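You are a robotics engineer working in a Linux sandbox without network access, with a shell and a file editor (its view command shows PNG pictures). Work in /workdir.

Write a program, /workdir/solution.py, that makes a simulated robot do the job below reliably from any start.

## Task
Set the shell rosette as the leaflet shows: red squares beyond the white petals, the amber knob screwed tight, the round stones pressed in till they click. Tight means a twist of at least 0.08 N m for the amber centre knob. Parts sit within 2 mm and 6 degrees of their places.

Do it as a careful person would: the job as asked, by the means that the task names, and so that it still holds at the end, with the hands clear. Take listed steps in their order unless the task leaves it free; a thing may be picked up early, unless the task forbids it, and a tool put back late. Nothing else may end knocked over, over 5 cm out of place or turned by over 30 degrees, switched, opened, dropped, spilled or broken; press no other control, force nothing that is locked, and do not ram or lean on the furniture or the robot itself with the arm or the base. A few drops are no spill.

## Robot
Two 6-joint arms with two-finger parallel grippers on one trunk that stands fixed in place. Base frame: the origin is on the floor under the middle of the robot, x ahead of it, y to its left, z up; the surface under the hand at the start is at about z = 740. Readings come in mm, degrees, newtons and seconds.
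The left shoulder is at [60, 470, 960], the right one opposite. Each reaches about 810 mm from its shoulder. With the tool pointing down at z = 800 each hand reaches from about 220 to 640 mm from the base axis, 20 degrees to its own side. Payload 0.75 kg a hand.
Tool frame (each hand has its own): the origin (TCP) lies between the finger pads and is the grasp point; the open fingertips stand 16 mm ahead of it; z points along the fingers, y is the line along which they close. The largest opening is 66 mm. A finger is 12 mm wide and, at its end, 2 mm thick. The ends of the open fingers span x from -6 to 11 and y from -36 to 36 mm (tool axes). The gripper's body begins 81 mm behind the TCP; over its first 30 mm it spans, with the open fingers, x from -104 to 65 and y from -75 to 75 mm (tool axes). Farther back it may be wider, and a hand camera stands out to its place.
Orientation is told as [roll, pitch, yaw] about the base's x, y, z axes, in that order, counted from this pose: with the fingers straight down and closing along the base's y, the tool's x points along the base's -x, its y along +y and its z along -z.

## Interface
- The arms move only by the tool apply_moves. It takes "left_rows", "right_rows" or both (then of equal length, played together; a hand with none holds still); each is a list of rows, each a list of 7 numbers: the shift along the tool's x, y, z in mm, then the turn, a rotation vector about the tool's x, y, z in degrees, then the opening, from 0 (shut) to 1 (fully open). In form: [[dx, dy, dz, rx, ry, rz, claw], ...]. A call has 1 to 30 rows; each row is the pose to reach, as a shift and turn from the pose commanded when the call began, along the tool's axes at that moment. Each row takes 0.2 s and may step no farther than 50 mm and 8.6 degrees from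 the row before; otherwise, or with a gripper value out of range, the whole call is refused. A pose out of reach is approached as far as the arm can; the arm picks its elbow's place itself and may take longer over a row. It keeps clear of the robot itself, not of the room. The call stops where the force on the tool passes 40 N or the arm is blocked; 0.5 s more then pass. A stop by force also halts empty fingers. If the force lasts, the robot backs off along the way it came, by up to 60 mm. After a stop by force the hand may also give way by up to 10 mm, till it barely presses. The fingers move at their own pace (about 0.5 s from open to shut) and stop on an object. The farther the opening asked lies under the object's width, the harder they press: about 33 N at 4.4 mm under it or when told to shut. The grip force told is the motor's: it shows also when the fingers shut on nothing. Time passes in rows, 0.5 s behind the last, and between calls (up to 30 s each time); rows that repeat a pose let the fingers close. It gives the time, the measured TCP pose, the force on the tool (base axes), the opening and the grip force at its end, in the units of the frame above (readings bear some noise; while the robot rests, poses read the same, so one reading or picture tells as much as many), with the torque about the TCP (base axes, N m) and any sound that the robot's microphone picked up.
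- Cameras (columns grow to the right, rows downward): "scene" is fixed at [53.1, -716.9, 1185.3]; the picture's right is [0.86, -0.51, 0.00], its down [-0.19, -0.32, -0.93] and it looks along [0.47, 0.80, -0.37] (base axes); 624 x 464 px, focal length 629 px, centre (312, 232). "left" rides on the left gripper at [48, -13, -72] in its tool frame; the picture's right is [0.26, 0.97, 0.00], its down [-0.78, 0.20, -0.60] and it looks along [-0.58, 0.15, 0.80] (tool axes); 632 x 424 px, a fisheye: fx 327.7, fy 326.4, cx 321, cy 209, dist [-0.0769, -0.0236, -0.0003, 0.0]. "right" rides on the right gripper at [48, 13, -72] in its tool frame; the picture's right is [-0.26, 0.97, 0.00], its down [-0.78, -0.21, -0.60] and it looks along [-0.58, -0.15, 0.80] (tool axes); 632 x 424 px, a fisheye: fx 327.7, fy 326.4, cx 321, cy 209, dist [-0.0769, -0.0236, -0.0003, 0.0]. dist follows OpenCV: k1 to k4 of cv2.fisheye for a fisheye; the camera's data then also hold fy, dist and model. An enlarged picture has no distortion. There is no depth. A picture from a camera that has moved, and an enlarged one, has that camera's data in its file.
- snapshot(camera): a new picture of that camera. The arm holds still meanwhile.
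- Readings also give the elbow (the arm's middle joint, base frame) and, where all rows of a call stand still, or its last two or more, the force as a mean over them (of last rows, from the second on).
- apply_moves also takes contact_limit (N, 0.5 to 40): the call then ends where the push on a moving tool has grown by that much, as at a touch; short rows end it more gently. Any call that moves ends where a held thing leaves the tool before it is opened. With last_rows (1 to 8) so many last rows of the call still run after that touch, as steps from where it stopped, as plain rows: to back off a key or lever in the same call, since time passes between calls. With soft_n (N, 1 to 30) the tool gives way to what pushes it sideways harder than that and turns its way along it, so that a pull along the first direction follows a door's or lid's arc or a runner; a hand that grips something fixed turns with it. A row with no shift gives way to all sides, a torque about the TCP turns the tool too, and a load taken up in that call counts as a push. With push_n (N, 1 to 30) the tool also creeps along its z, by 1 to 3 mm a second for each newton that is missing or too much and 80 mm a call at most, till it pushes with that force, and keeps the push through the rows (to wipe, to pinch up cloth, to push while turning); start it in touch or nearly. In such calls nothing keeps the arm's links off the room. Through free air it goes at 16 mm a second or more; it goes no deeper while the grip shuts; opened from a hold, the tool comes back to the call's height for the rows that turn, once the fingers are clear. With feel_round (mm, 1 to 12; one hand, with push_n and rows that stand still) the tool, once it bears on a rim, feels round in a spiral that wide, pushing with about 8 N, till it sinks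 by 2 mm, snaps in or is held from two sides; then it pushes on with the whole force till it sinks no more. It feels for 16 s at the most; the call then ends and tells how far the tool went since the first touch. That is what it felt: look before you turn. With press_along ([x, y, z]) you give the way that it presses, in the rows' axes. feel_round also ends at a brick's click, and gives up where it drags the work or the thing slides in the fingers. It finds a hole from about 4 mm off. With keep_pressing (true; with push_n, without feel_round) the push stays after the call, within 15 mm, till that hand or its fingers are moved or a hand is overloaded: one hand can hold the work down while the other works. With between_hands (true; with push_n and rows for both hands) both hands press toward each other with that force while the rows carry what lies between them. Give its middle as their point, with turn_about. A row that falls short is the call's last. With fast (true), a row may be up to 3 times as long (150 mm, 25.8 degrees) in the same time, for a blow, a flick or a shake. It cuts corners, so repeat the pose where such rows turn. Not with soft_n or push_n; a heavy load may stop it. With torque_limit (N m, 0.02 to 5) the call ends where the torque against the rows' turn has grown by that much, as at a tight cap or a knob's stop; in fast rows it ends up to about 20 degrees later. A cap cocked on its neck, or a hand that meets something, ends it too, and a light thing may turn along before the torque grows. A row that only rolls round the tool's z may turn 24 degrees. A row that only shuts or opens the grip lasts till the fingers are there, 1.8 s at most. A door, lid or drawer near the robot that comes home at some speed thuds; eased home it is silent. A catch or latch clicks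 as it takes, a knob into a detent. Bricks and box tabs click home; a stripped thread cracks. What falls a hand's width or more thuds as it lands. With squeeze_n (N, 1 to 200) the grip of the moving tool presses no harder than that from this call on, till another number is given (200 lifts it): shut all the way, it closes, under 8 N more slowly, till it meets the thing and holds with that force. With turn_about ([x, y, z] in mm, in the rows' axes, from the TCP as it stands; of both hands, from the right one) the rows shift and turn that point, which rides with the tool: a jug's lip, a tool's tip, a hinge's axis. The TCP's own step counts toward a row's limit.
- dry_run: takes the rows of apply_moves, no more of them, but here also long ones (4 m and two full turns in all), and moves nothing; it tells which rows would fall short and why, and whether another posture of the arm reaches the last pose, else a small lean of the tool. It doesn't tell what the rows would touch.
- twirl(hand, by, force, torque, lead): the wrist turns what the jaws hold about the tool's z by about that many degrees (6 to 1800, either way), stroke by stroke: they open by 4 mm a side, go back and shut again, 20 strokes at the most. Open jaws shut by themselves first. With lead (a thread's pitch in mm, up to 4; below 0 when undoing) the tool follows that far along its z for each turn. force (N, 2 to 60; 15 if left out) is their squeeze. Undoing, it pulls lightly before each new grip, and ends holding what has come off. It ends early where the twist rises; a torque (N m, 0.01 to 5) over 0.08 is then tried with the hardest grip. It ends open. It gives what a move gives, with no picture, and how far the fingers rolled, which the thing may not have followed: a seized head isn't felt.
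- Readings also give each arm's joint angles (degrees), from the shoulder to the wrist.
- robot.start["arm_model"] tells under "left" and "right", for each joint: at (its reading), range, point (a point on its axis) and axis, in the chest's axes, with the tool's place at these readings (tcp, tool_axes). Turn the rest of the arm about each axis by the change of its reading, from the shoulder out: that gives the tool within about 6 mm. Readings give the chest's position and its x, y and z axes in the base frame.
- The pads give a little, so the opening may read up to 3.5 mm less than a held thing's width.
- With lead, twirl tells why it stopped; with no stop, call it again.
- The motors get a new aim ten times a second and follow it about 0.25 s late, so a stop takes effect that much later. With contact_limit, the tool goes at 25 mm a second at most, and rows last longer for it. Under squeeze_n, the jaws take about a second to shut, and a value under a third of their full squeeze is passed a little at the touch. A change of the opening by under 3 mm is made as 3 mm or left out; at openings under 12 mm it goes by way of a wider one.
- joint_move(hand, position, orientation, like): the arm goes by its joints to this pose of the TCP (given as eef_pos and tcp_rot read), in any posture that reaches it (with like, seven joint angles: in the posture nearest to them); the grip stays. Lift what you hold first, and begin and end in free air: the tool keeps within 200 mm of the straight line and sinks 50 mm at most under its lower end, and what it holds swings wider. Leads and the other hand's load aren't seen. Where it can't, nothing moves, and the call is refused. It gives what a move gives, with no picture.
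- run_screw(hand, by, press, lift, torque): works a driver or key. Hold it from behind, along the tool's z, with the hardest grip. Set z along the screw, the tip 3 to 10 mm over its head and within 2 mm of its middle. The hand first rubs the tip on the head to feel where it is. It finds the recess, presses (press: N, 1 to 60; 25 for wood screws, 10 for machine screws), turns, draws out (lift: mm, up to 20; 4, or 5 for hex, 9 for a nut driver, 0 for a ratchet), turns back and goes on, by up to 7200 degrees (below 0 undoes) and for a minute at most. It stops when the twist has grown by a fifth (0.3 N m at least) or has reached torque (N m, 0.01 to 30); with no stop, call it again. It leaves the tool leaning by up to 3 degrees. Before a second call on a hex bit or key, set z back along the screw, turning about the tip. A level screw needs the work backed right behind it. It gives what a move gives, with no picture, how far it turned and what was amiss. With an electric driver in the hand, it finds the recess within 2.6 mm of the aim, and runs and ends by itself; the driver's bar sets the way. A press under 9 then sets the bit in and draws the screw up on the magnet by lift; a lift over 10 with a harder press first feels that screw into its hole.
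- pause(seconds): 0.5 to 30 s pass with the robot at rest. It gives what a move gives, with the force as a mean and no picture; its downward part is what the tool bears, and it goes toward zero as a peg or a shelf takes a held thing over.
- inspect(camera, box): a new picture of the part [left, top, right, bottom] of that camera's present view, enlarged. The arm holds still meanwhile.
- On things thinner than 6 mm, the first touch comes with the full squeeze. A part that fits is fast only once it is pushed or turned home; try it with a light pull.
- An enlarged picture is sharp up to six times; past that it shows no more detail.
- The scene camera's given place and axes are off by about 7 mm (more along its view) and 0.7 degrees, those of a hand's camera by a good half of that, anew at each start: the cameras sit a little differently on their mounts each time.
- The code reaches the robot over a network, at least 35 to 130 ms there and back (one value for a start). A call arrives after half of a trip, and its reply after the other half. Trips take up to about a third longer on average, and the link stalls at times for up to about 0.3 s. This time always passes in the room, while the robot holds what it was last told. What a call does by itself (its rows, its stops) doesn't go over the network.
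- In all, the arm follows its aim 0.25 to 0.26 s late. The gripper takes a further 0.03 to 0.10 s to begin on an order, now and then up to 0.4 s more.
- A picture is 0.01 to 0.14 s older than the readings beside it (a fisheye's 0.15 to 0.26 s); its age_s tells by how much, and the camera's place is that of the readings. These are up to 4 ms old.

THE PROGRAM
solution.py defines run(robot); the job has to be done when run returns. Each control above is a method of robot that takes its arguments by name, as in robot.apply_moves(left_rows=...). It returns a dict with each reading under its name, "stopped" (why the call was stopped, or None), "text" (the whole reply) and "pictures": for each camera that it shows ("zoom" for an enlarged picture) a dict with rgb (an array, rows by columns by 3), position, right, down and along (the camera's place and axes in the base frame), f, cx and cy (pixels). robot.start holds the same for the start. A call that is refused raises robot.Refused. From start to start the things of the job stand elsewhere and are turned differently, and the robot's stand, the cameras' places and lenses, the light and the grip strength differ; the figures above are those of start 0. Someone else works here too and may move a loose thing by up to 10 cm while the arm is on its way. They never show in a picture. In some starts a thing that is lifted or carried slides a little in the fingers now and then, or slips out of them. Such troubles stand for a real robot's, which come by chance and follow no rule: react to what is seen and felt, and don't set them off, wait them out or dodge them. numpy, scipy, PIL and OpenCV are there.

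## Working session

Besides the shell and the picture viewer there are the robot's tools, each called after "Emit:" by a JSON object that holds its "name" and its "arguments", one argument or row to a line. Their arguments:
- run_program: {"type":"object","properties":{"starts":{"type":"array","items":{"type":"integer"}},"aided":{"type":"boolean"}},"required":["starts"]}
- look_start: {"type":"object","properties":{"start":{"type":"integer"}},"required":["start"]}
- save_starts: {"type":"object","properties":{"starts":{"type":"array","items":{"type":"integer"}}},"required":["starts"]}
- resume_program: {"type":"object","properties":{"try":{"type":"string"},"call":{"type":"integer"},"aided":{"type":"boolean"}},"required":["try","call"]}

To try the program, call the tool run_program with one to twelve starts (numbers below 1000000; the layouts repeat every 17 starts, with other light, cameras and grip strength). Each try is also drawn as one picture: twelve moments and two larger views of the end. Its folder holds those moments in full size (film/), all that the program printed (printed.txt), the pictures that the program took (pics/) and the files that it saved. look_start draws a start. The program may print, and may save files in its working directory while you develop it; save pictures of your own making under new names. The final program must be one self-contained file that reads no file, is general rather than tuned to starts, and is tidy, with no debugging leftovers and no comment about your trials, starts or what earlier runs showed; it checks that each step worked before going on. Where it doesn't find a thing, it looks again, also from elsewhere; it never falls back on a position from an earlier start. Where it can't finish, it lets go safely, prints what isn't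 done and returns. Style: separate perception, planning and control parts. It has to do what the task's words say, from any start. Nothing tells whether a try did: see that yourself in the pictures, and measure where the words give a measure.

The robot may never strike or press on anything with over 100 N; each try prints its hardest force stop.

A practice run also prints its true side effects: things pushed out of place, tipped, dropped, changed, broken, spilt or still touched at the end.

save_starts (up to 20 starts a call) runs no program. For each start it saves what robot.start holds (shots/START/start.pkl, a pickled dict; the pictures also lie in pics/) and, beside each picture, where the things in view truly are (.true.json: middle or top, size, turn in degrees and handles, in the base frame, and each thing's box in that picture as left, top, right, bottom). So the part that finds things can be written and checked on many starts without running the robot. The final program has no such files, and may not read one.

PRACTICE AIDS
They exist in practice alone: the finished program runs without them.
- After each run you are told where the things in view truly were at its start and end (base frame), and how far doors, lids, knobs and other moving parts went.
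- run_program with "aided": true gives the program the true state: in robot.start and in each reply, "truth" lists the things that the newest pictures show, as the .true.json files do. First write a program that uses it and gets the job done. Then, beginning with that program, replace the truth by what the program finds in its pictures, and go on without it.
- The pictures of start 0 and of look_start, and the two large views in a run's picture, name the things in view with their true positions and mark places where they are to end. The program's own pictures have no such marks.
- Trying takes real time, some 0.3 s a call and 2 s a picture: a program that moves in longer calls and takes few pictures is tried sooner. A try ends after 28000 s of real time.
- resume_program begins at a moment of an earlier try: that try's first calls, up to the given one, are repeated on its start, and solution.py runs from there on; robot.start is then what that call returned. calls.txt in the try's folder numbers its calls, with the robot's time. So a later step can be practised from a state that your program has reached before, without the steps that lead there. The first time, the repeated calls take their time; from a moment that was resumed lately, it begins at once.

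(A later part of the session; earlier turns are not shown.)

Emit:
{"name": "run_program", "arguments": {
  "starts": [93,96,97,98,99,100,101,102,103,104,105,106],
  "aided": true
}}

```text
start 93: the program ran to its end; ended at 1947 s after 1030 calls; force stops 0; side effects: none; picture: runs/042_start93/film.png
truly, at the start (base frame, mm): round plaque middle [526.0, 67.0, 764.0], turned -85.0 degrees; white shell petal middle [482.0, 367.0, 757.0], turned -73.0 degrees; red square stone middle [567.0, -198.0, 757.0], turned 70.0 degrees; pink shell petal middle [420.0, 238.0, 757.0], turned -5.0 degrees; blue square stone middle [419.0, -157.0, 757.0], turned 109.0 degrees; white shell petal middle [363.0, 296.0, 757.0], turned -172.0 degrees; red square stone middle [478.0, -170.0, 757.0], turned 7.0 degrees; pink shell petal middle [641.0, 249.0, 751.0], turned 97.0 degrees; blue square stone middle [610.0, -86.0, 757.0], turned 149.0 degrees; white shell petal middle [543.0, 409.0, 747.0], turned 0.0 degrees; red square stone middle [610.0, -201.0, 757.0], turned 133.0 degrees; pink shell petal middle [491.0, 267.0, 757.0], turned 6.0 degrees; blue square stone middle [523.0, -114.0, 757.0], turned -86.0 degrees; teal round stone middle [331.0, 240.0, 757.0], turned 78.0 degrees; teal round stone middle [322.0, 192.0, 757.0], turned -2.0 degrees; teal round stone middle [362.0, 108.0, 757.0], turned -85.0 degrees
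truly, at the end (base frame, mm): round plaque middle [549.0, 5.0, 764.0], turned -93.0 degrees; white shell petal middle [526.0, -31.0, 777.0], turned -123.0 degrees; red square stone middle [511.0, 78.0, 777.0], turned 72.0 degrees; pink shell petal middle [569.0, -33.0, 777.0], turned -62.0 degrees; blue square stone middle [468.0, 9.0, 777.0], turned 42.0 degrees; white shell petal middle [529.0, 43.0, 777.0], turned 117.0 degrees; red square stone middle [505.0, -64.0, 777.0], turned 12.0 degrees; pink shell petal middle [507.0, 7.0, 777.0], turned 177.0 degrees; blue square stone middle [587.0, -68.0, 777.0], turned 72.0 degrees; white shell petal middle [592.0, 3.0, 777.0], turned -3.0 degrees; red square stone middle [631.0, 1.0, 777.0], turned 132.0 degrees; pink shell petal middle [572.0, 41.0, 777.0], turned 58.0 degrees; blue square stone middle [593.0, 74.0, 777.0], turned -168.0 degrees; teal round stone middle [546.0, -71.0, 777.0], turned -6.0 degrees; teal round stone middle [482.0, -30.0, 777.0], turned -2.0 degrees; teal round stone middle [485.0, 46.0, 777.0], turned -125.0 degrees
Setback: the plaque isn't where it was seen.
Setback: the arm was stopped on its way or lost its load.
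The rosette is set.
real 1388

start 96: the program ran to its end; ended at 1706 s after 859 calls; force stops 0; side effects: none; picture: runs/042_start96/film.png
truly, at the start (base frame, mm): round plaque middle [491.0, 80.0, 764.0], turned -6.0 degrees; white shell petal middle [424.0, 439.0, 755.0], turned 77.0 degrees; red square stone middle [438.0, -168.0, 757.0], turned 95.0 degrees; pink shell petal middle [381.0, 276.0, 757.0], turned -138.0 degrees; blue square stone middle [382.0, -58.0, 757.0], turned -106.0 degrees; white shell petal middle [382.0, 350.0, 757.0], turned 24.0 degrees; red square stone middle [367.0, -172.0, 757.0], turned 109.0 degrees; pink shell petal middle [513.0, 298.0, 757.0], turned -74.0 degrees; blue square stone middle [522.0, -61.0, 757.0], turned -78.0 degrees; white shell petal middle [483.0, 410.0, 757.0], turned 4.0 degrees; red square stone middle [556.0, -133.0, 757.0], turned -30.0 degrees; pink shell petal middle [461.0, 272.0, 757.0], turned -76.0 degrees; blue square stone middle [411.0, -103.0, 757.0], turned 58.0 degrees; teal round stone middle [321.0, 294.0, 757.0], turned -91.0 degrees; teal round stone middle [284.0, 240.0, 757.0], turned 73.0 degrees; teal round stone middle [318.0, 180.0, 757.0], turned -91.0 degrees
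truly, at the end (base frame, mm): round plaque middle [494.0, 83.0, 764.0], turned -8.0 degrees; white shell petal middle [460.0, 110.0, 777.0], turned 142.0 degrees; red square stone middle [429.0, 133.0, 777.0], turned -173.0 degrees; pink shell petal middle [500.0, 126.0, 777.0], turned 82.0 degrees; blue square stone middle [418.0, 52.0, 777.0], turned -113.0 degrees; white shell petal middle [533.0, 99.0, 777.0], turned 22.0 degrees; red square stone middle [483.0, 2.0, 777.0], turned 127.0 degrees; pink shell petal middle [528.0, 57.0, 777.0], turned -38.0 degrees; blue square stone middle [559.0, 33.0, 777.0], turned -83.0 degrees; white shell petal middle [489.0, 41.0, 777.0], turned -98.0 degrees; red square stone middle [570.0, 115.0, 777.0], turned -23.0 degrees; pink shell petal middle [454.0, 67.0, 777.0], turned -158.0 degrees; blue square stone middle [505.0, 164.0, 777.0], turned 127.0 degrees; teal round stone middle [448.0, 23.0, 777.0], turned -95.0 degrees; teal round stone middle [523.0, 13.0, 777.0], turned -144.0 degrees; teal round stone middle [419.0, 94.0, 777.0], turned -97.0 degrees
Setback: the white petal slipped from the fingers.
The rosette is set.
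real 1218

start 97: the program ran to its end; ended at 2528 s after 1301 calls; force stops 0; side effects: none; picture: runs/042_start97/film.png
truly, at the start (base frame, mm): round plaque middle [580.0, -23.0, 764.0], turned -90.0 degrees; white shell petal middle [510.0, 286.0, 757.0], turned -62.0 degrees; red square stone middle [529.0, -249.0, 757.0], turned 49.0 degrees; pink shell petal middle [475.0, 159.0, 757.0], turned -135.0 degrees; blue square stone middle [490.0, -203.0, 757.0], turned -105.0 degrees; white shell petal middle [476.0, 225.0, 757.0], turned -20.0 degrees; red square stone middle [490.0, -268.0, 757.0], turned -98.0 degrees; pink shell petal middle [624.0, 170.0, 757.0], turned 82.0 degrees; blue square stone middle [660.0, -191.0, 757.0], turned 52.0 degrees; white shell petal middle [632.0, 284.0, 757.0], turned 64.0 degrees; red square stone middle [678.0, -275.0, 757.0], turned 155.0 degrees; pink shell petal middle [556.0, 209.0, 757.0], turned -49.0 degrees; blue square stone middle [587.0, -218.0, 757.0], turned -79.0 degrees; teal round stone middle [367.0, 189.0, 747.0], turned 174.0 degrees; teal round stone middle [390.0, 106.0, 757.0], turned 0.0 degrees; teal round stone middle [412.0, 52.0, 757.0], turned -64.0 degrees
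truly, at the end (base frame, mm): round plaque middle [476.0, -76.0, 764.0], turned -83.0 degrees; white shell petal middle [451.0, -42.0, 777.0], turned 127.0 degrees; red square stone middle [528.0, -250.0, 757.0], turned 49.0 degrees; pink shell petal middle [493.0, -37.0, 777.0], turned 67.0 degrees; blue square stone middle [490.0, -225.0, 757.0], turned -149.0 degrees; white shell petal middle [519.0, -71.0, 777.0], turned 6.0 degrees; red square stone middle [489.0, -269.0, 757.0], turned -98.0 degrees; pink shell petal middle [434.0, -81.0, 777.0], turned -172.0 degrees; blue square stone middle [659.0, -192.0, 757.0], turned 52.0 degrees; white shell petal middle [459.0, -115.0, 777.0], turned -114.0 degrees; red square stone middle [677.0, -276.0, 757.0], turned 155.0 degrees; pink shell petal middle [502.0, -110.0, 777.0], turned -53.0 degrees; blue square stone middle [586.0, -219.0, 757.0], turned -79.0 degrees; teal round stone middle [467.0, 0.0, 777.0], turned 146.0 degrees; teal round stone middle [436.0, 499.0, 751.0], turned 98.0 degrees; teal round stone middle [407.0, -46.0, 777.0], turned -54.0 degrees
Setback: the white petal doesn't sit in its setting.
Setback: the white petal doesn't sit in its setting.
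Setback: the white petal doesn't sit in its setting.
Setback: the white petal doesn't sit in its setting.
Setback: the white petal doesn't sit in its setting.
Setback: the white petal doesn't sit in its setting.
Setback: the fingers didn't close as they should.
Setback: the white petal doesn't sit in its setting.
Setback: the white petal doesn't sit in its setting.
Setback: the pink petal slipped from the fingers.
Setback: the teal round stone doesn't sit in its setting.
Setback: the teal round stone isn't where it was seen.
Setback: the next teal round stone is nowhere to be seen.
Setback: the next teal round stone is nowhere to be seen.
Setback: the next teal round stone is nowhere to be seen.
enough
real 1721

start 98: the program ran to its end; ended at 1690 s after 872 calls; force stops 0; side effects: none; picture: runs/042_start98/film.png
truly, at the start (base frame, mm): round plaque middle [480.0, 27.0, 764.0], turned -90.0 degrees; white shell petal middle [465.0, 282.0, 757.0], turned 5.0 degrees; red square stone middle [460.0, -218.0, 757.0], turned -84.0 degrees; pink shell petal middle [412.0, 182.0, 757.0], turned 114.0 degrees; blue square stone middle [407.0, -139.0, 757.0], turned 32.0 degrees; white shell petal middle [436.0, 352.0, 753.0], turned 88.0 degrees; red square stone middle [424.0, -234.0, 757.0], turned -108.0 degrees; pink shell petal middle [579.0, 186.0, 757.0], turned -149.0 degrees; blue square stone middle [581.0, -153.0, 757.0], turned -75.0 degrees; white shell petal middle [615.0, 318.0, 753.0], turned -23.0 degrees; red square stone middle [568.0, -224.0, 757.0], turned 176.0 degrees; pink shell petal middle [465.0, 207.0, 757.0], turned 175.0 degrees; blue square stone middle [531.0, -117.0, 757.0], turned -31.0 degrees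; teal round stone middle [305.0, 206.0, 757.0], turned 0.0 degrees; teal round stone middle [290.0, 157.0, 757.0], turned 84.0 degrees; teal round stone middle [285.0, 97.0, 757.0], turned -55.0 degrees
truly, at the end (base frame, mm): round plaque middle [517.0, 69.0, 764.0], turned -88.0 degrees; white shell petal middle [497.0, 32.0, 777.0], turned -119.0 degrees; red square stone middle [478.0, -3.0, 777.0], turned -73.0 degrees; pink shell petal middle [474.0, 67.0, 777.0], turned -177.0 degrees; blue square stone middle [560.0, -1.0, 777.0], turned 77.0 degrees; white shell petal middle [494.0, 105.0, 777.0], turned 122.0 degrees; red square stone middle [473.0, 138.0, 777.0], turned -103.0 degrees; pink shell petal middle [540.0, 33.0, 777.0], turned -59.0 degrees; blue square stone middle [555.0, 142.0, 777.0], turned -73.0 degrees; white shell petal middle [560.0, 71.0, 777.0], turned 2.0 degrees; red square stone middle [599.0, 72.0, 777.0], turned -133.0 degrees; pink shell petal middle [537.0, 107.0, 777.0], turned 62.0 degrees; blue square stone middle [435.0, 66.0, 777.0], turned -43.0 degrees; teal round stone middle [582.0, 109.0, 777.0], turned 3.0 degrees; teal round stone middle [450.0, 105.0, 777.0], turned 77.0 degrees; teal round stone middle [515.0, 145.0, 777.0], turned -45.0 degrees
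Setback: the plaque isn't where it was seen.
Setback: the teal round stone doesn't go home.
The rosette is set.
real 1225

start 99: the program ran to its end; ended at 1795 s after 935 calls; force stops 0; side effects: none; picture: runs/042_start99/film.png
truly, at the start (base frame, mm): round plaque middle [530.0, 77.0, 764.0], turned -90.0 degrees; white shell petal middle [516.0, 356.0, 757.0], turned 76.0 degrees; red square stone middle [510.0, -168.0, 757.0], turned -84.0 degrees; pink shell petal middle [440.0, 257.0, 757.0], turned -10.0 degrees; blue square stone middle [403.0, -81.0, 757.0], turned 116.0 degrees; white shell petal middle [440.0, 332.0, 757.0], turned 10.0 degrees; red square stone middle [460.0, -198.0, 757.0], turned 117.0 degrees; pink shell petal middle [659.0, 247.0, 754.0], turned -38.0 degrees; blue square stone middle [623.0, -93.0, 757.0], turned -134.0 degrees; white shell petal middle [603.0, 309.0, 757.0], turned -39.0 degrees; red square stone middle [628.0, -255.0, 749.0], turned 37.0 degrees; pink shell petal middle [515.0, 257.0, 757.0], turned 175.0 degrees; blue square stone middle [561.0, -146.0, 757.0], turned 174.0 degrees; teal round stone middle [352.0, 272.0, 757.0], turned 26.0 degrees; teal round stone middle [351.0, 206.0, 757.0], turned 15.0 degrees; teal round stone middle [346.0, 148.0, 757.0], turned 24.0 degrees
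truly, at the end (base frame, mm): round plaque middle [532.0, 76.0, 764.0], turned -84.0 degrees; white shell petal middle [507.0, 111.0, 777.0], turned 126.0 degrees; red square stone middle [498.0, 2.0, 777.0], turned -70.0 degrees; pink shell petal middle [549.0, 115.0, 777.0], turned 66.0 degrees; blue square stone middle [579.0, 9.0, 777.0], turned 171.0 degrees; white shell petal middle [514.0, 37.0, 777.0], turned -114.0 degrees; red square stone middle [484.0, 143.0, 777.0], turned 171.0 degrees; pink shell petal middle [556.0, 41.0, 777.0], turned -55.0 degrees; blue square stone middle [565.0, 151.0, 777.0], turned -159.0 degrees; white shell petal middle [574.0, 80.0, 777.0], turned 5.0 degrees; red square stone middle [613.0, 84.0, 777.0], turned 50.0 degrees; pink shell petal middle [489.0, 72.0, 777.0], turned -174.0 degrees; blue square stone middle [450.0, 68.0, 777.0], turned -129.0 degrees; teal round stone middle [539.0, 0.0, 777.0], turned 94.0 degrees; teal round stone middle [470.0, 32.0, 777.0], turned 23.0 degrees; teal round stone middle [524.0, 152.0, 777.0], turned 48.0 degrees
Setback: the amber knob doesn't lie as it was seen.
The rosette is set.
real 1267

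start 100: the program ran to its end; ended at 1882 s after 953 calls; force stops 0; side effects: none; picture: runs/042_start100/film.png
truly, at the start (base frame, mm): round plaque middle [500.0, -41.0, 764.0], turned -92.0 degrees; white shell petal middle [450.0, 293.0, 747.0], turned 0.0 degrees; red square stone middle [494.0, -266.0, 757.0], turned 40.0 degrees; pink shell petal middle [376.0, 118.0, 757.0], turned -22.0 degrees; blue square stone middle [408.0, -200.0, 757.0], turned -61.0 degrees; white shell petal middle [358.0, 237.0, 757.0], turned 44.0 degrees; red square stone middle [404.0, -250.0, 757.0], turned 34.0 degrees; pink shell petal middle [564.0, 155.0, 757.0], turned -150.0 degrees; blue square stone middle [532.0, -225.0, 757.0], turned -75.0 degrees; white shell petal middle [542.0, 243.0, 757.0], turned 159.0 degrees; red square stone middle [528.0, -327.0, 757.0], turned -133.0 degrees; pink shell petal middle [442.0, 114.0, 757.0], turned 31.0 degrees; blue square stone middle [497.0, -227.0, 757.0], turned 110.0 degrees; teal round stone middle [313.0, 135.0, 757.0], turned -89.0 degrees; teal round stone middle [299.0, 84.0, 757.0], turned -124.0 degrees; teal round stone middle [326.0, -8.0, 757.0], turned 90.0 degrees
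truly, at the end (base frame, mm): round plaque middle [503.0, -46.0, 764.0], turned -86.0 degrees; white shell petal middle [546.0, -43.0, 777.0], turned 4.0 degrees; red square stone middle [457.0, 22.0, 777.0], turned 79.0 degrees; pink shell petal middle [522.0, -7.0, 777.0], turned 64.0 degrees; blue square stone middle [421.0, -51.0, 777.0], turned -41.0 degrees; white shell petal middle [479.0, -10.0, 777.0], turned 124.0 degrees; red square stone middle [467.0, -119.0, 777.0], turned 19.0 degrees; pink shell petal middle [460.0, -48.0, 777.0], turned -176.0 degrees; blue square stone middle [539.0, 28.0, 777.0], turned -71.0 degrees; white shell petal middle [484.0, -84.0, 777.0], turned -117.0 degrees; red square stone middle [585.0, -40.0, 777.0], turned -131.0 degrees; pink shell petal middle [527.0, -81.0, 777.0], turned -57.0 degrees; blue square stone middle [548.0, -114.0, 777.0], turned 169.0 degrees; teal round stone middle [435.0, -12.0, 777.0], turned -74.0 degrees; teal round stone middle [498.0, 30.0, 777.0], turned -152.0 degrees; teal round stone middle [440.0, -88.0, 777.0], turned 113.0 degrees
Setback: the teal round stone doesn't sit in its setting.
The rosette is set.
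real 1312

start 101: the program ran to its end; ended at 1843 s after 955 calls; force stops 0; side effects: none; picture: runs/042_start101/film.png
truly, at the start (base frame, mm): round plaque middle [531.0, -8.0, 764.0], turned -90.0 degrees; white shell petal middle [517.0, 247.0, 757.0], turned 5.0 degrees; red square stone middle [562.0, -346.0, 747.0], turned 4.0 degrees; pink shell petal middle [442.0, 173.0, 757.0], turned -10.0 degrees; blue square stone middle [474.0, -221.0, 757.0], turned -115.0 degrees; white shell petal middle [438.0, 275.0, 757.0], turned 113.0 degrees; red square stone middle [413.0, -274.0, 757.0], turned 159.0 degrees; pink shell petal middle [632.0, 146.0, 757.0], turned -4.0 degrees; blue square stone middle [587.0, -168.0, 757.0], turned 120.0 degrees; white shell petal middle [583.0, 191.0, 757.0], turned -149.0 degrees; red square stone middle [587.0, -279.0, 757.0], turned -114.0 degrees; pink shell petal middle [517.0, 172.0, 757.0], turned 175.0 degrees; blue square stone middle [502.0, -179.0, 757.0], turned -86.0 degrees; teal round stone middle [372.0, 163.0, 757.0], turned -90.0 degrees; teal round stone middle [391.0, 114.0, 757.0], turned -19.0 degrees; teal round stone middle [386.0, 58.0, 757.0], turned -27.0 degrees
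truly, at the end (base frame, mm): round plaque middle [501.0, -39.0, 764.0], turned -88.0 degrees; white shell petal middle [543.0, -37.0, 777.0], turned 3.0 degrees; red square stone middle [582.0, -36.0, 777.0], turned 47.0 degrees; pink shell petal middle [521.0, -1.0, 777.0], turned 62.0 degrees; blue square stone middle [543.0, -109.0, 777.0], turned -103.0 degrees; white shell petal middle [480.0, -76.0, 777.0], turned -118.0 degrees; red square stone middle [462.0, -111.0, 777.0], turned 106.0 degrees; pink shell petal middle [523.0, -75.0, 777.0], turned -59.0 degrees; blue square stone middle [539.0, 34.0, 777.0], turned 107.0 degrees; white shell petal middle [478.0, -2.0, 777.0], turned 121.0 degrees; red square stone middle [457.0, 31.0, 777.0], turned -13.0 degrees; pink shell petal middle [458.0, -40.0, 777.0], turned -178.0 degrees; blue square stone middle [419.0, -42.0, 777.0], turned -43.0 degrees; teal round stone middle [498.0, 37.0, 777.0], turned -58.0 degrees; teal round stone middle [434.0, -3.0, 777.0], turned -36.0 degrees; teal round stone middle [568.0, -75.0, 777.0], turned 76.0 degrees
Setback: the plaque isn't where it was seen.
The rosette is set.
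real 1274

start 102: the program ran to its end; ended at 1881 s after 962 calls; force stops 0; side effects: none; picture: runs/042_start102/film.png
truly, at the start (base frame, mm): round plaque middle [480.0, 35.0, 764.0], turned -90.0 degrees; white shell petal middle [447.0, 304.0, 757.0], turned 28.0 degrees; red square stone middle [499.0, -203.0, 757.0], turned 157.0 degrees; pink shell petal middle [375.0, 183.0, 757.0], turned 178.0 degrees; blue square stone middle [390.0, -97.0, 757.0], turned -70.0 degrees; white shell petal middle [358.0, 279.0, 757.0], turned -176.0 degrees; red square stone middle [383.0, -266.0, 757.0], turned -121.0 degrees; pink shell petal middle [551.0, 190.0, 757.0], turned -59.0 degrees; blue square stone middle [553.0, -134.0, 757.0], turned -77.0 degrees; white shell petal middle [581.0, 250.0, 757.0], turned 47.0 degrees; red square stone middle [516.0, -313.0, 747.0], turned -7.0 degrees; pink shell petal middle [434.0, 211.0, 757.0], turned -24.0 degrees; blue square stone middle [462.0, -115.0, 757.0], turned 70.0 degrees; teal round stone middle [324.0, 237.0, 757.0], turned -94.0 degrees; teal round stone middle [321.0, 150.0, 757.0], turned -90.0 degrees; teal round stone middle [289.0, 108.0, 757.0], turned 10.0 degrees
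truly, at the end (base frame, mm): round plaque middle [476.0, 30.0, 764.0], turned -90.0 degrees; white shell petal middle [519.0, 30.0, 777.0], turned 0.0 degrees; red square stone middle [435.0, -41.0, 777.0], turned 105.0 degrees; pink shell petal middle [433.0, 30.0, 777.0], turned -180.0 degrees; blue square stone middle [517.0, 101.0, 777.0], turned 105.0 degrees; white shell petal middle [455.0, -7.0, 777.0], turned -120.0 degrees; red square stone middle [435.0, 101.0, 777.0], turned -15.0 degrees; pink shell petal middle [498.0, -7.0, 777.0], turned -60.0 degrees; blue square stone middle [517.0, -41.0, 777.0], turned -15.0 degrees; white shell petal middle [455.0, 67.0, 777.0], turned 120.0 degrees; red square stone middle [558.0, 29.0, 777.0], turned 45.0 degrees; pink shell petal middle [498.0, 67.0, 777.0], turned 60.0 degrees; blue square stone middle [395.0, 30.0, 777.0], turned 135.0 degrees; teal round stone middle [476.0, 106.0, 777.0], turned -91.0 degrees; teal round stone middle [542.0, 68.0, 777.0], turned -121.0 degrees; teal round stone middle [411.0, -8.0, 777.0], turned 132.0 degrees
Setback: the teal round stone doesn't lie as it was seen.
Setback: the teal round stone doesn't go home.
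Setback: the teal round stone isn't where it was seen.
The rosette is set.
real 1291

start 103: the program ran to its end; ended at 2042 s after 1037 calls; force stops 0; side effects: none; picture: runs/042_start103/film.png
truly, at the start (base frame, mm): round plaque middle [530.0, -23.0, 764.0], turned -90.0 degrees; white shell petal middle [515.0, 232.0, 757.0], turned 5.0 degrees; red square stone middle [505.0, -245.0, 757.0], turned 140.0 degrees; pink shell petal middle [455.0, 139.0, 757.0], turned -115.0 degrees; blue square stone middle [468.0, -226.0, 757.0], turned 101.0 degrees; white shell petal middle [440.0, 232.0, 757.0], turned 10.0 degrees; red square stone middle [435.0, -360.0, 747.0], turned 162.0 degrees; pink shell petal middle [621.0, 124.0, 757.0], turned -30.0 degrees; blue square stone middle [584.0, -181.0, 757.0], turned 90.0 degrees; white shell petal middle [594.0, 205.0, 757.0], turned -29.0 degrees; red square stone middle [614.0, -296.0, 757.0], turned 45.0 degrees; pink shell petal middle [515.0, 157.0, 757.0], turned 175.0 degrees; blue square stone middle [510.0, -203.0, 757.0], turned -91.0 degrees; teal round stone middle [393.0, 104.0, 757.0], turned 167.0 degrees; teal round stone middle [300.0, 66.0, 747.0], turned -107.0 degrees; teal round stone middle [314.0, 23.0, 750.0], turned 87.0 degrees
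truly, at the end (base frame, mm): round plaque middle [527.0, -18.0, 764.0], turned -83.0 degrees; white shell petal middle [510.0, -57.0, 777.0], turned -113.0 degrees; red square stone middle [495.0, -93.0, 777.0], turned 112.0 degrees; pink shell petal middle [544.0, 22.0, 777.0], turned 67.0 degrees; blue square stone middle [576.0, -84.0, 777.0], turned 172.0 degrees; white shell petal middle [502.0, 16.0, 777.0], turned 127.0 degrees; red square stone middle [478.0, 47.0, 777.0], turned 172.0 degrees; pink shell petal middle [553.0, -52.0, 777.0], turned -53.0 degrees; blue square stone middle [446.0, -28.0, 777.0], turned 142.0 degrees; white shell petal middle [570.0, -13.0, 777.0], turned 7.0 degrees; red square stone middle [608.0, -8.0, 777.0], turned 52.0 degrees; pink shell petal middle [485.0, -23.0, 777.0], turned -173.0 degrees; blue square stone middle [559.0, 58.0, 777.0], turned -68.0 degrees; teal round stone middle [518.0, 57.0, 777.0], turned 171.0 degrees; teal round stone middle [588.0, 28.0, 777.0], turned -49.0 degrees; teal round stone middle [536.0, -94.0, 777.0], turned 72.0 degrees
Setback: the arm was stopped on its way or lost its load.
Setback: the arm was stopped on its way or lost its load.
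The rosette is set.
real 1448

start 104: the program ran to its end; ended at 1725 s after 891 calls; force stops 0; side effects: none; picture: runs/042_start104/film.png
truly, at the start (base frame, mm): round plaque middle [556.0, -1.0, 764.0], turned -96.0 degrees; white shell petal middle [514.0, 261.0, 757.0], turned 43.0 degrees; red square stone middle [530.0, -224.0, 757.0], turned -68.0 degrees; pink shell petal middle [443.0, 192.0, 757.0], turned 26.0 degrees; blue square stone middle [459.0, -204.0, 757.0], turned -87.0 degrees; white shell petal middle [410.0, 271.0, 757.0], turned 69.0 degrees; red square stone middle [406.0, -276.0, 757.0], turned 113.0 degrees; pink shell petal middle [610.0, 243.0, 757.0], turned 163.0 degrees; blue square stone middle [568.0, -179.0, 757.0], turned -44.0 degrees; white shell petal middle [609.0, 326.0, 757.0], turned 86.0 degrees; red square stone middle [587.0, -275.0, 757.0], turned 87.0 degrees; pink shell petal middle [515.0, 207.0, 757.0], turned 175.0 degrees; blue square stone middle [505.0, -183.0, 757.0], turned 34.0 degrees; teal round stone middle [386.0, 184.0, 757.0], turned -163.0 degrees; teal round stone middle [312.0, 152.0, 750.0], turned 97.0 degrees; teal round stone middle [387.0, 135.0, 757.0], turned 63.0 degrees
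truly, at the end (base frame, mm): round plaque middle [554.0, -4.0, 764.0], turned -98.0 degrees; white shell petal middle [528.0, -37.0, 777.0], turned -129.0 degrees; red square stone middle [504.0, -68.0, 777.0], turned -83.0 degrees; pink shell petal middle [580.0, 30.0, 777.0], turned 53.0 degrees; blue square stone middle [585.0, -80.0, 777.0], turned -23.0 degrees; white shell petal middle [538.0, 36.0, 777.0], turned 113.0 degrees; red square stone middle [522.0, 72.0, 777.0], turned 157.0 degrees; pink shell petal middle [570.0, -43.0, 777.0], turned -68.0 degrees; blue square stone middle [604.0, 61.0, 777.0], turned -83.0 degrees; white shell petal middle [596.0, -10.0, 777.0], turned -8.0 degrees; red square stone middle [635.0, -15.0, 777.0], turned 127.0 degrees; pink shell petal middle [512.0, 2.0, 777.0], turned 173.0 degrees; blue square stone middle [473.0, 7.0, 777.0], turned 37.0 degrees; teal round stone middle [494.0, 43.0, 777.0], turned 177.0 degrees; teal round stone middle [614.0, -50.0, 777.0], turned -173.0 degrees; teal round stone middle [624.0, 25.0, 777.0], turned 69.0 degrees
The rosette is set.
real 1237

start 105: the program ran to its end; ended at 1820 s after 909 calls; force stops 0; side effects: none; picture: runs/042_start105/film.png
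truly, at the start (base frame, mm): round plaque middle [556.0, 55.0, 764.0], turned 179.0 degrees; white shell petal middle [477.0, 358.0, 757.0], turned 13.0 degrees; red square stone middle [484.0, -204.0, 757.0], turned -130.0 degrees; pink shell petal middle [417.0, 272.0, 757.0], turned 171.0 degrees; blue square stone middle [404.0, -96.0, 757.0], turned 124.0 degrees; white shell petal middle [439.0, 312.0, 757.0], turned 9.0 degrees; red square stone middle [419.0, -246.0, 757.0], turned -125.0 degrees; pink shell petal middle [591.0, 277.0, 757.0], turned 96.0 degrees; blue square stone middle [600.0, -100.0, 757.0], turned -160.0 degrees; white shell petal middle [564.0, 370.0, 756.0], turned 112.0 degrees; red square stone middle [531.0, -245.0, 757.0], turned -14.0 degrees; pink shell petal middle [524.0, 262.0, 757.0], turned 168.0 degrees; blue square stone middle [451.0, -113.0, 757.0], turned 178.0 degrees; teal round stone middle [355.0, 168.0, 757.0], turned 179.0 degrees; teal round stone middle [332.0, 115.0, 757.0], turned 166.0 degrees; teal round stone middle [388.0, 95.0, 757.0], turned 133.0 degrees
truly, at the end (base frame, mm): round plaque middle [555.0, 52.0, 764.0], turned 179.0 degrees; white shell petal middle [554.0, 10.0, 777.0], turned -90.0 degrees; red square stone middle [553.0, -30.0, 777.0], turned -136.0 degrees; pink shell petal middle [518.0, 31.0, 777.0], turned -151.0 degrees; blue square stone middle [555.0, 134.0, 777.0], turned 44.0 degrees; white shell petal middle [592.0, 73.0, 777.0], turned 29.0 degrees; red square stone middle [484.0, 93.0, 777.0], turned -76.0 degrees; pink shell petal middle [591.0, 30.0, 777.0], turned -31.0 degrees; blue square stone middle [625.0, 10.0, 777.0], turned -166.0 degrees; white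 shell petal middle [518.0, 74.0, 777.0], turned 150.0 degrees; red square stone middle [626.0, 92.0, 777.0], turned 74.0 degrees; pink shell petal middle [555.0, 95.0, 777.0], turned 89.0 degrees; blue square stone middle [483.0, 12.0, 777.0], turned 165.0 degrees; teal round stone middle [479.0, 53.0, 777.0], turned -178.0 degrees; teal round stone middle [517.0, 118.0, 777.0], turned -166.0 degrees; teal round stone middle [593.0, 118.0, 777.0], turned 102.0 degrees
Setback: the pink petal slipped from the fingers.
The rosette is set.
real 1276

start 106: the program ran to its end; ended at 1739 s after 895 calls; force stops 0; side effects: none; picture: runs/042_start106/film.png
truly, at the start (base frame, mm): round plaque middle [483.0, 20.0, 764.0], turned -17.0 degrees; white shell petal middle [468.0, 342.0, 757.0], turned 103.0 degrees; red square stone middle [421.0, -242.0, 757.0], turned -74.0 degrees; pink shell petal middle [403.0, 218.0, 757.0], turned -12.0 degrees; blue square stone middle [368.0, -164.0, 757.0], turned 39.0 degrees; white shell petal middle [406.0, 293.0, 757.0], turned 8.0 degrees; red square stone middle [348.0, -202.0, 757.0], turned 118.0 degrees; pink shell petal middle [575.0, 248.0, 757.0], turned 94.0 degrees; blue square stone middle [489.0, -159.0, 757.0], turned 177.0 degrees; white shell petal middle [555.0, 317.0, 757.0], turned -132.0 degrees; red square stone middle [559.0, -258.0, 757.0], turned -31.0 degrees; pink shell petal middle [471.0, 196.0, 757.0], turned 176.0 degrees; blue square stone middle [427.0, -153.0, 757.0], turned 55.0 degrees; teal round stone middle [330.0, 245.0, 757.0], turned -6.0 degrees; teal round stone middle [304.0, 170.0, 757.0], turned -119.0 degrees; teal round stone middle [315.0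, 113.0, 757.0], turned -51.0 degrees
truly, at the end (base frame, mm): round plaque middle [483.0, 20.0, 764.0], turned -11.0 degrees; white shell petal middle [523.0, 34.0, 777.0], turned 19.0 degrees; red square stone middle [422.0, 74.0, 777.0], turned 4.0 degrees; pink shell petal middle [492.0, 62.0, 777.0], turned 79.0 degrees; blue square stone middle [544.0, -34.0, 777.0], turned 93.0 degrees; white shell petal middle [475.0, -22.0, 777.0], turned -101.0 degrees; red square stone middle [467.0, -60.0, 777.0], turned 124.0 degrees; pink shell petal middle [443.0, 7.0, 777.0], turned -162.0 degrees; blue square stone middle [499.0, 101.0, 777.0], turned -146.0 degrees; white shell petal middle [451.0, 48.0, 777.0], turned 138.0 degrees; red square stone middle [560.0, 46.0, 777.0], turned -26.0 degrees; pink shell petal middle [515.0, -8.0, 777.0], turned -42.0 degrees; blue square stone middle [406.0, -6.0, 777.0], turned 64.0 degrees; teal round stone middle [533.0, 77.0, 777.0], turned 7.0 degrees; teal round stone middle [433.0, -37.0, 777.0], turned -112.0 degrees; teal round stone middle [459.0, 92.0, 777.0], turned -54.0 degrees
Setback: the teal round stone doesn't lie as it was seen.
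The rosette is set.
real 1241
```

```bash
cd /workdir && grep -n "SETBACK" runs/042_start97/trace.txt | cut -c1-100; n=$(grep "SETBACK" runs/042_start97/trace.txt | head -1 | awk '{print $1}'); awk -v n=$n '$1>=n-28 && $1<=n+85' runs/042_start97/trace.txt | grep -v "plaque \[\|sync\| settled" | cut -c1-130
```

```text
275: 534 SETBACK the white petal doesn't sit in its setting
293: 558 SETBACK the white petal doesn't sit in its setting
311: 584 SETBACK the white petal doesn't sit in its setting
330: 609 SETBACK the white petal doesn't sit in its setting
349: 632 SETBACK the white petal doesn't sit in its setting
366: 657 SETBACK the white petal doesn't sit in its setting
375: 667 SETBACK the fingers didn't close as they should
392: 694 SETBACK the white petal doesn't sit in its setting
409: 717 SETBACK the white petal doesn't sit in its setting
489: 848 SETBACK the pink petal slipped from the fingers
610:1026 SETBACK the teal round stone doesn't sit in its setting
625:1048 SETBACK the teal round stone isn't where it was seen
687:1188 SETBACK the next teal round stone is nowhere to be seen
689:1242 SETBACK the next teal round stone is nowhere to be seen
691:1296 SETBACK the next teal round stone is nowhere to be seen
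 506 down [-1.0 1.0 0.5]
 509 ==== white [489.9 256.2 757.4] 1 1
 511 measure white 1 0.31 0.03 [501.4 264.4 754.7] [0.6 -0.7 0.2] 24.38
 513 measure: no patch
 516 measure white 1 0.73 0.21 [489.5 255.5 749.9] [0.0 -0.0 1.0] 0.01
 516 plan left True tilt 10.01 10.00
 518 pick refit [0.8 0.2 0.2 0.0 -0.0 -0.6] 0.75
 523 shut 20.90 22.70 [0.9 -0.8 0.5]
 526 in hand [0.7 0.1 -1.7 0.0 0.0 0.1] 0.72
 526 as held [-42.1 57.3 48.9 7.8 66.9 -50.3] [0.3] -0.40 -0.70
 529 lowered [-0.5 -0.2 1.1] 4.30 TRUE z 778 tilt 1
 532 ==== press left 7.50
 534 seat white [-0.3 0.1 0.1 -0.2 0.1 -0.7] 0.61 TRUE z 777 tilt 0
 534 SETBACK the white petal doesn't sit in its setting
 536 ==== white [511.6 88.6 776.7] 2 1
 538 measure white 1 0.42 0.07 [510.0 91.6 763.4] [0.9 0.0 0.5] 63.20
 540 measure white 2 0.54 0.14 [511.2 88.6 770.4] [-0.0 -0.0 1.0] 0.00
 540 plan left True tilt 10.00 10.00
 543 pick refit [-0.6 0.1 -0.1 -0.0 0.0 1.1] 0.58
 547 shut 20.90 22.70 [1.4 -0.7 0.8]
 550 in hand [-0.9 0.0 -0.3 0.0 0.1 0.1] 0.75
 550 as held [-42.2 57.3 48.4 8.0 67.5 -50.1] [0.3] -0.09 1.28
 553 lowered [-0.7 0.2 1.3] 3.80 TRUE z 778 tilt 1
 556 ==== press left 7.50
 558 seat white [-0.3 0.0 0.2 -0.1 0.2 -0.7] 0.66 TRUE z 777 tilt 0
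 558 SETBACK the white petal doesn't sit in its setting
 560 ==== white [511.6 88.2 776.7] 3 1
 562 measure white 1 0.43 0.06 [511.4 88.7 770.3] [-0.0 0.0 1.0] 0.00
 564 measure white 2 0.51 0.27 [511.4 88.3 770.8] [-0.0 0.0 1.0] 0.01
 564 plan left True tilt 9.99 10.00
 566 pick refit [-0.5 -0.2 -0.1 -0.0 0.0 0.8] 0.62
 571 shut 20.90 22.70 [1.6 -0.4 2.1]
 574 in hand [-0.9 -0.0 0.3 0.0 -2.3 -0.1] 0.74
 574 as held [-41.7 59.2 44.3 6.2 71.2 -48.3] [0.4] 0.14 2.90
 579 lowered [-0.5 0.3 1.1] 3.10 TRUE z 778 tilt 1
 582 ==== press left 7.50
 584 seat white [0.0 -0.2 0.4 0.1 0.0 -1.5] 0.64 TRUE z 777 tilt 0
 584 SETBACK the white petal doesn't sit in its setting
 586 ==== white [511.8 88.2 776.7] 4 1
 588 measure white 1 0.50 0.07 [511.4 86.7 770.8] [0.0 0.0 1.0] 0.00
 590 measure white 2 0.52 0.18 [511.8 87.5 770.6] [-0.0 -0.0 1.0] 0.01
 590 plan left True tilt 9.99 10.00
 593 pick refit [-0.2 0.1 0.0 -0.0 0.0 0.2] 0.62
 596 shut 20.90 22.70 [0.5 0.2 0.9]
 599 in hand [-0.2 -0.1 0.2 0.0 -1.1 -0.0] 0.79
 599 as held [-42.0 58.6 45.8 7.2 70.0 -48.9] [0.4] 0.40 1.56
 603 lowered [1.1 -2.5 5.6] 6.60 TRUE z 782 tilt 1
 604 pushed [-1.3 1.2 0.8] 7.20 TRUE z 777 tilt 1
 607 ==== press left 7.50
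 609 seat white [-0.4 0.2 0.1 -0.3 0.0 -0.6] 0.64 TRUE z 777 tilt 0
 609 SETBACK the white petal doesn't sit in its setting
 611 ==== white [511.2 88.8 776.7] 5 1
 613 measure white 1 0.60 0.15 [510.1 89.3 771.1] [0.0 -0.0 1.0] 0.00
 613 ==== white [510.1 89.3 777.8] 6 1
 615 measure white 1 0.64 0.19 [509.8 89.4 770.8] [-0.0 -0.0 1.0] 0.00
 615 plan left True tilt 10.00 10.00
 617 pick refit [0.2 -0.3 -0.0 -0.0 0.0 1.5] 0.61
```

```bash
cd /workdir && sed -n '/^def refit_part/,/^def knob_height/p' src/d_parts.py; python3 dev/pic.py 042_start97 534,558,609,538,540,511 3 0.62
```

```text
def refit_part(view, colour, guess, stiffness, floor=0):
    """The pose of a part that should lie near a guess, and the share of its outline that agrees."""
    shape, prior = SHAPES[colour], (guess, stiffness)
    fits = [fit_edges([view], shape.corners, colour, guess, prior, REACHES[first:], floor, strict)
            for first, strict in ((1, False), (3, False), (2, True))]
    if max(share for _, share in fits) < 0.7:
        planes = patch_planes([view], colour, put(guess, shape.middle), 30)
        if planes is None:
            pose, share = fit_edges([view], shape.corners, colour, guess, prior, REACHES, floor)
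            return pose, share - 0.2
        rough = fit_patches(planes, shape.corners, guess, prior)[0]
        fits += [fit_edges([view], shape.corners, colour, start, prior, REACHES, floor) for start in (guess, rough)]
    return max(fits, key=lambda fit: fit[1] - 0.04 * norm(offset(guess, fit[0])[:3]))


def shows_colour(view, colour, pose):
    """Whether a part's colour shows on most of its top, were it at this pose."""
    shape = SHAPES[colour]
    colours = view.colours_at(put(pose, shape.corners[shape.corners[:, 2] > shape.height - 1.5]))
    return np.mean(likeness(np.nan_to_num(colours), SHADE * view.mat, colour) > 0.4) > 0.4


def spills_over(view, colour, pose):
    """Whether a part's colour shows outside the outline that it would have at this pose."""
    _, pixels, normals = silhouette(view, put(pose, SHAPES[colour].corners), 48)
    outside = pixels + normals * 2.1 * view.focal / put(inv(view.pose), pose[:3, 3])[2]
    return np.mean(likeness(sample(view.rgb, outside), view.mat, colour) > 0.5) > 0.05


def sits_well(view, colour, seat):
    """Whether a stone lies level in its setting; only a square has room enough to lie turned in it."""
    shape = SHAPES[colour]
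    pose, share = refit_part(view, colour, seat, np.diag([0.1, 0.1, 0.1, 0.02, 0.02, 0.02]), seat[2, 3] + 6.5)
    change = offset(seat, pose)
    trace("seat", colour, change, share, seat)
    return (share > 0.3 and norm(change[:2]) < 1.8 and change[2] < 2.8 and norm(change[3:5]) < 5
            and (shape is not SQUARE or abs(change[5]) < 5)
            and shows_colour(view, colour, seat) and not spills_over(view, colour, pose))


def knob_height(view, plaque):
```

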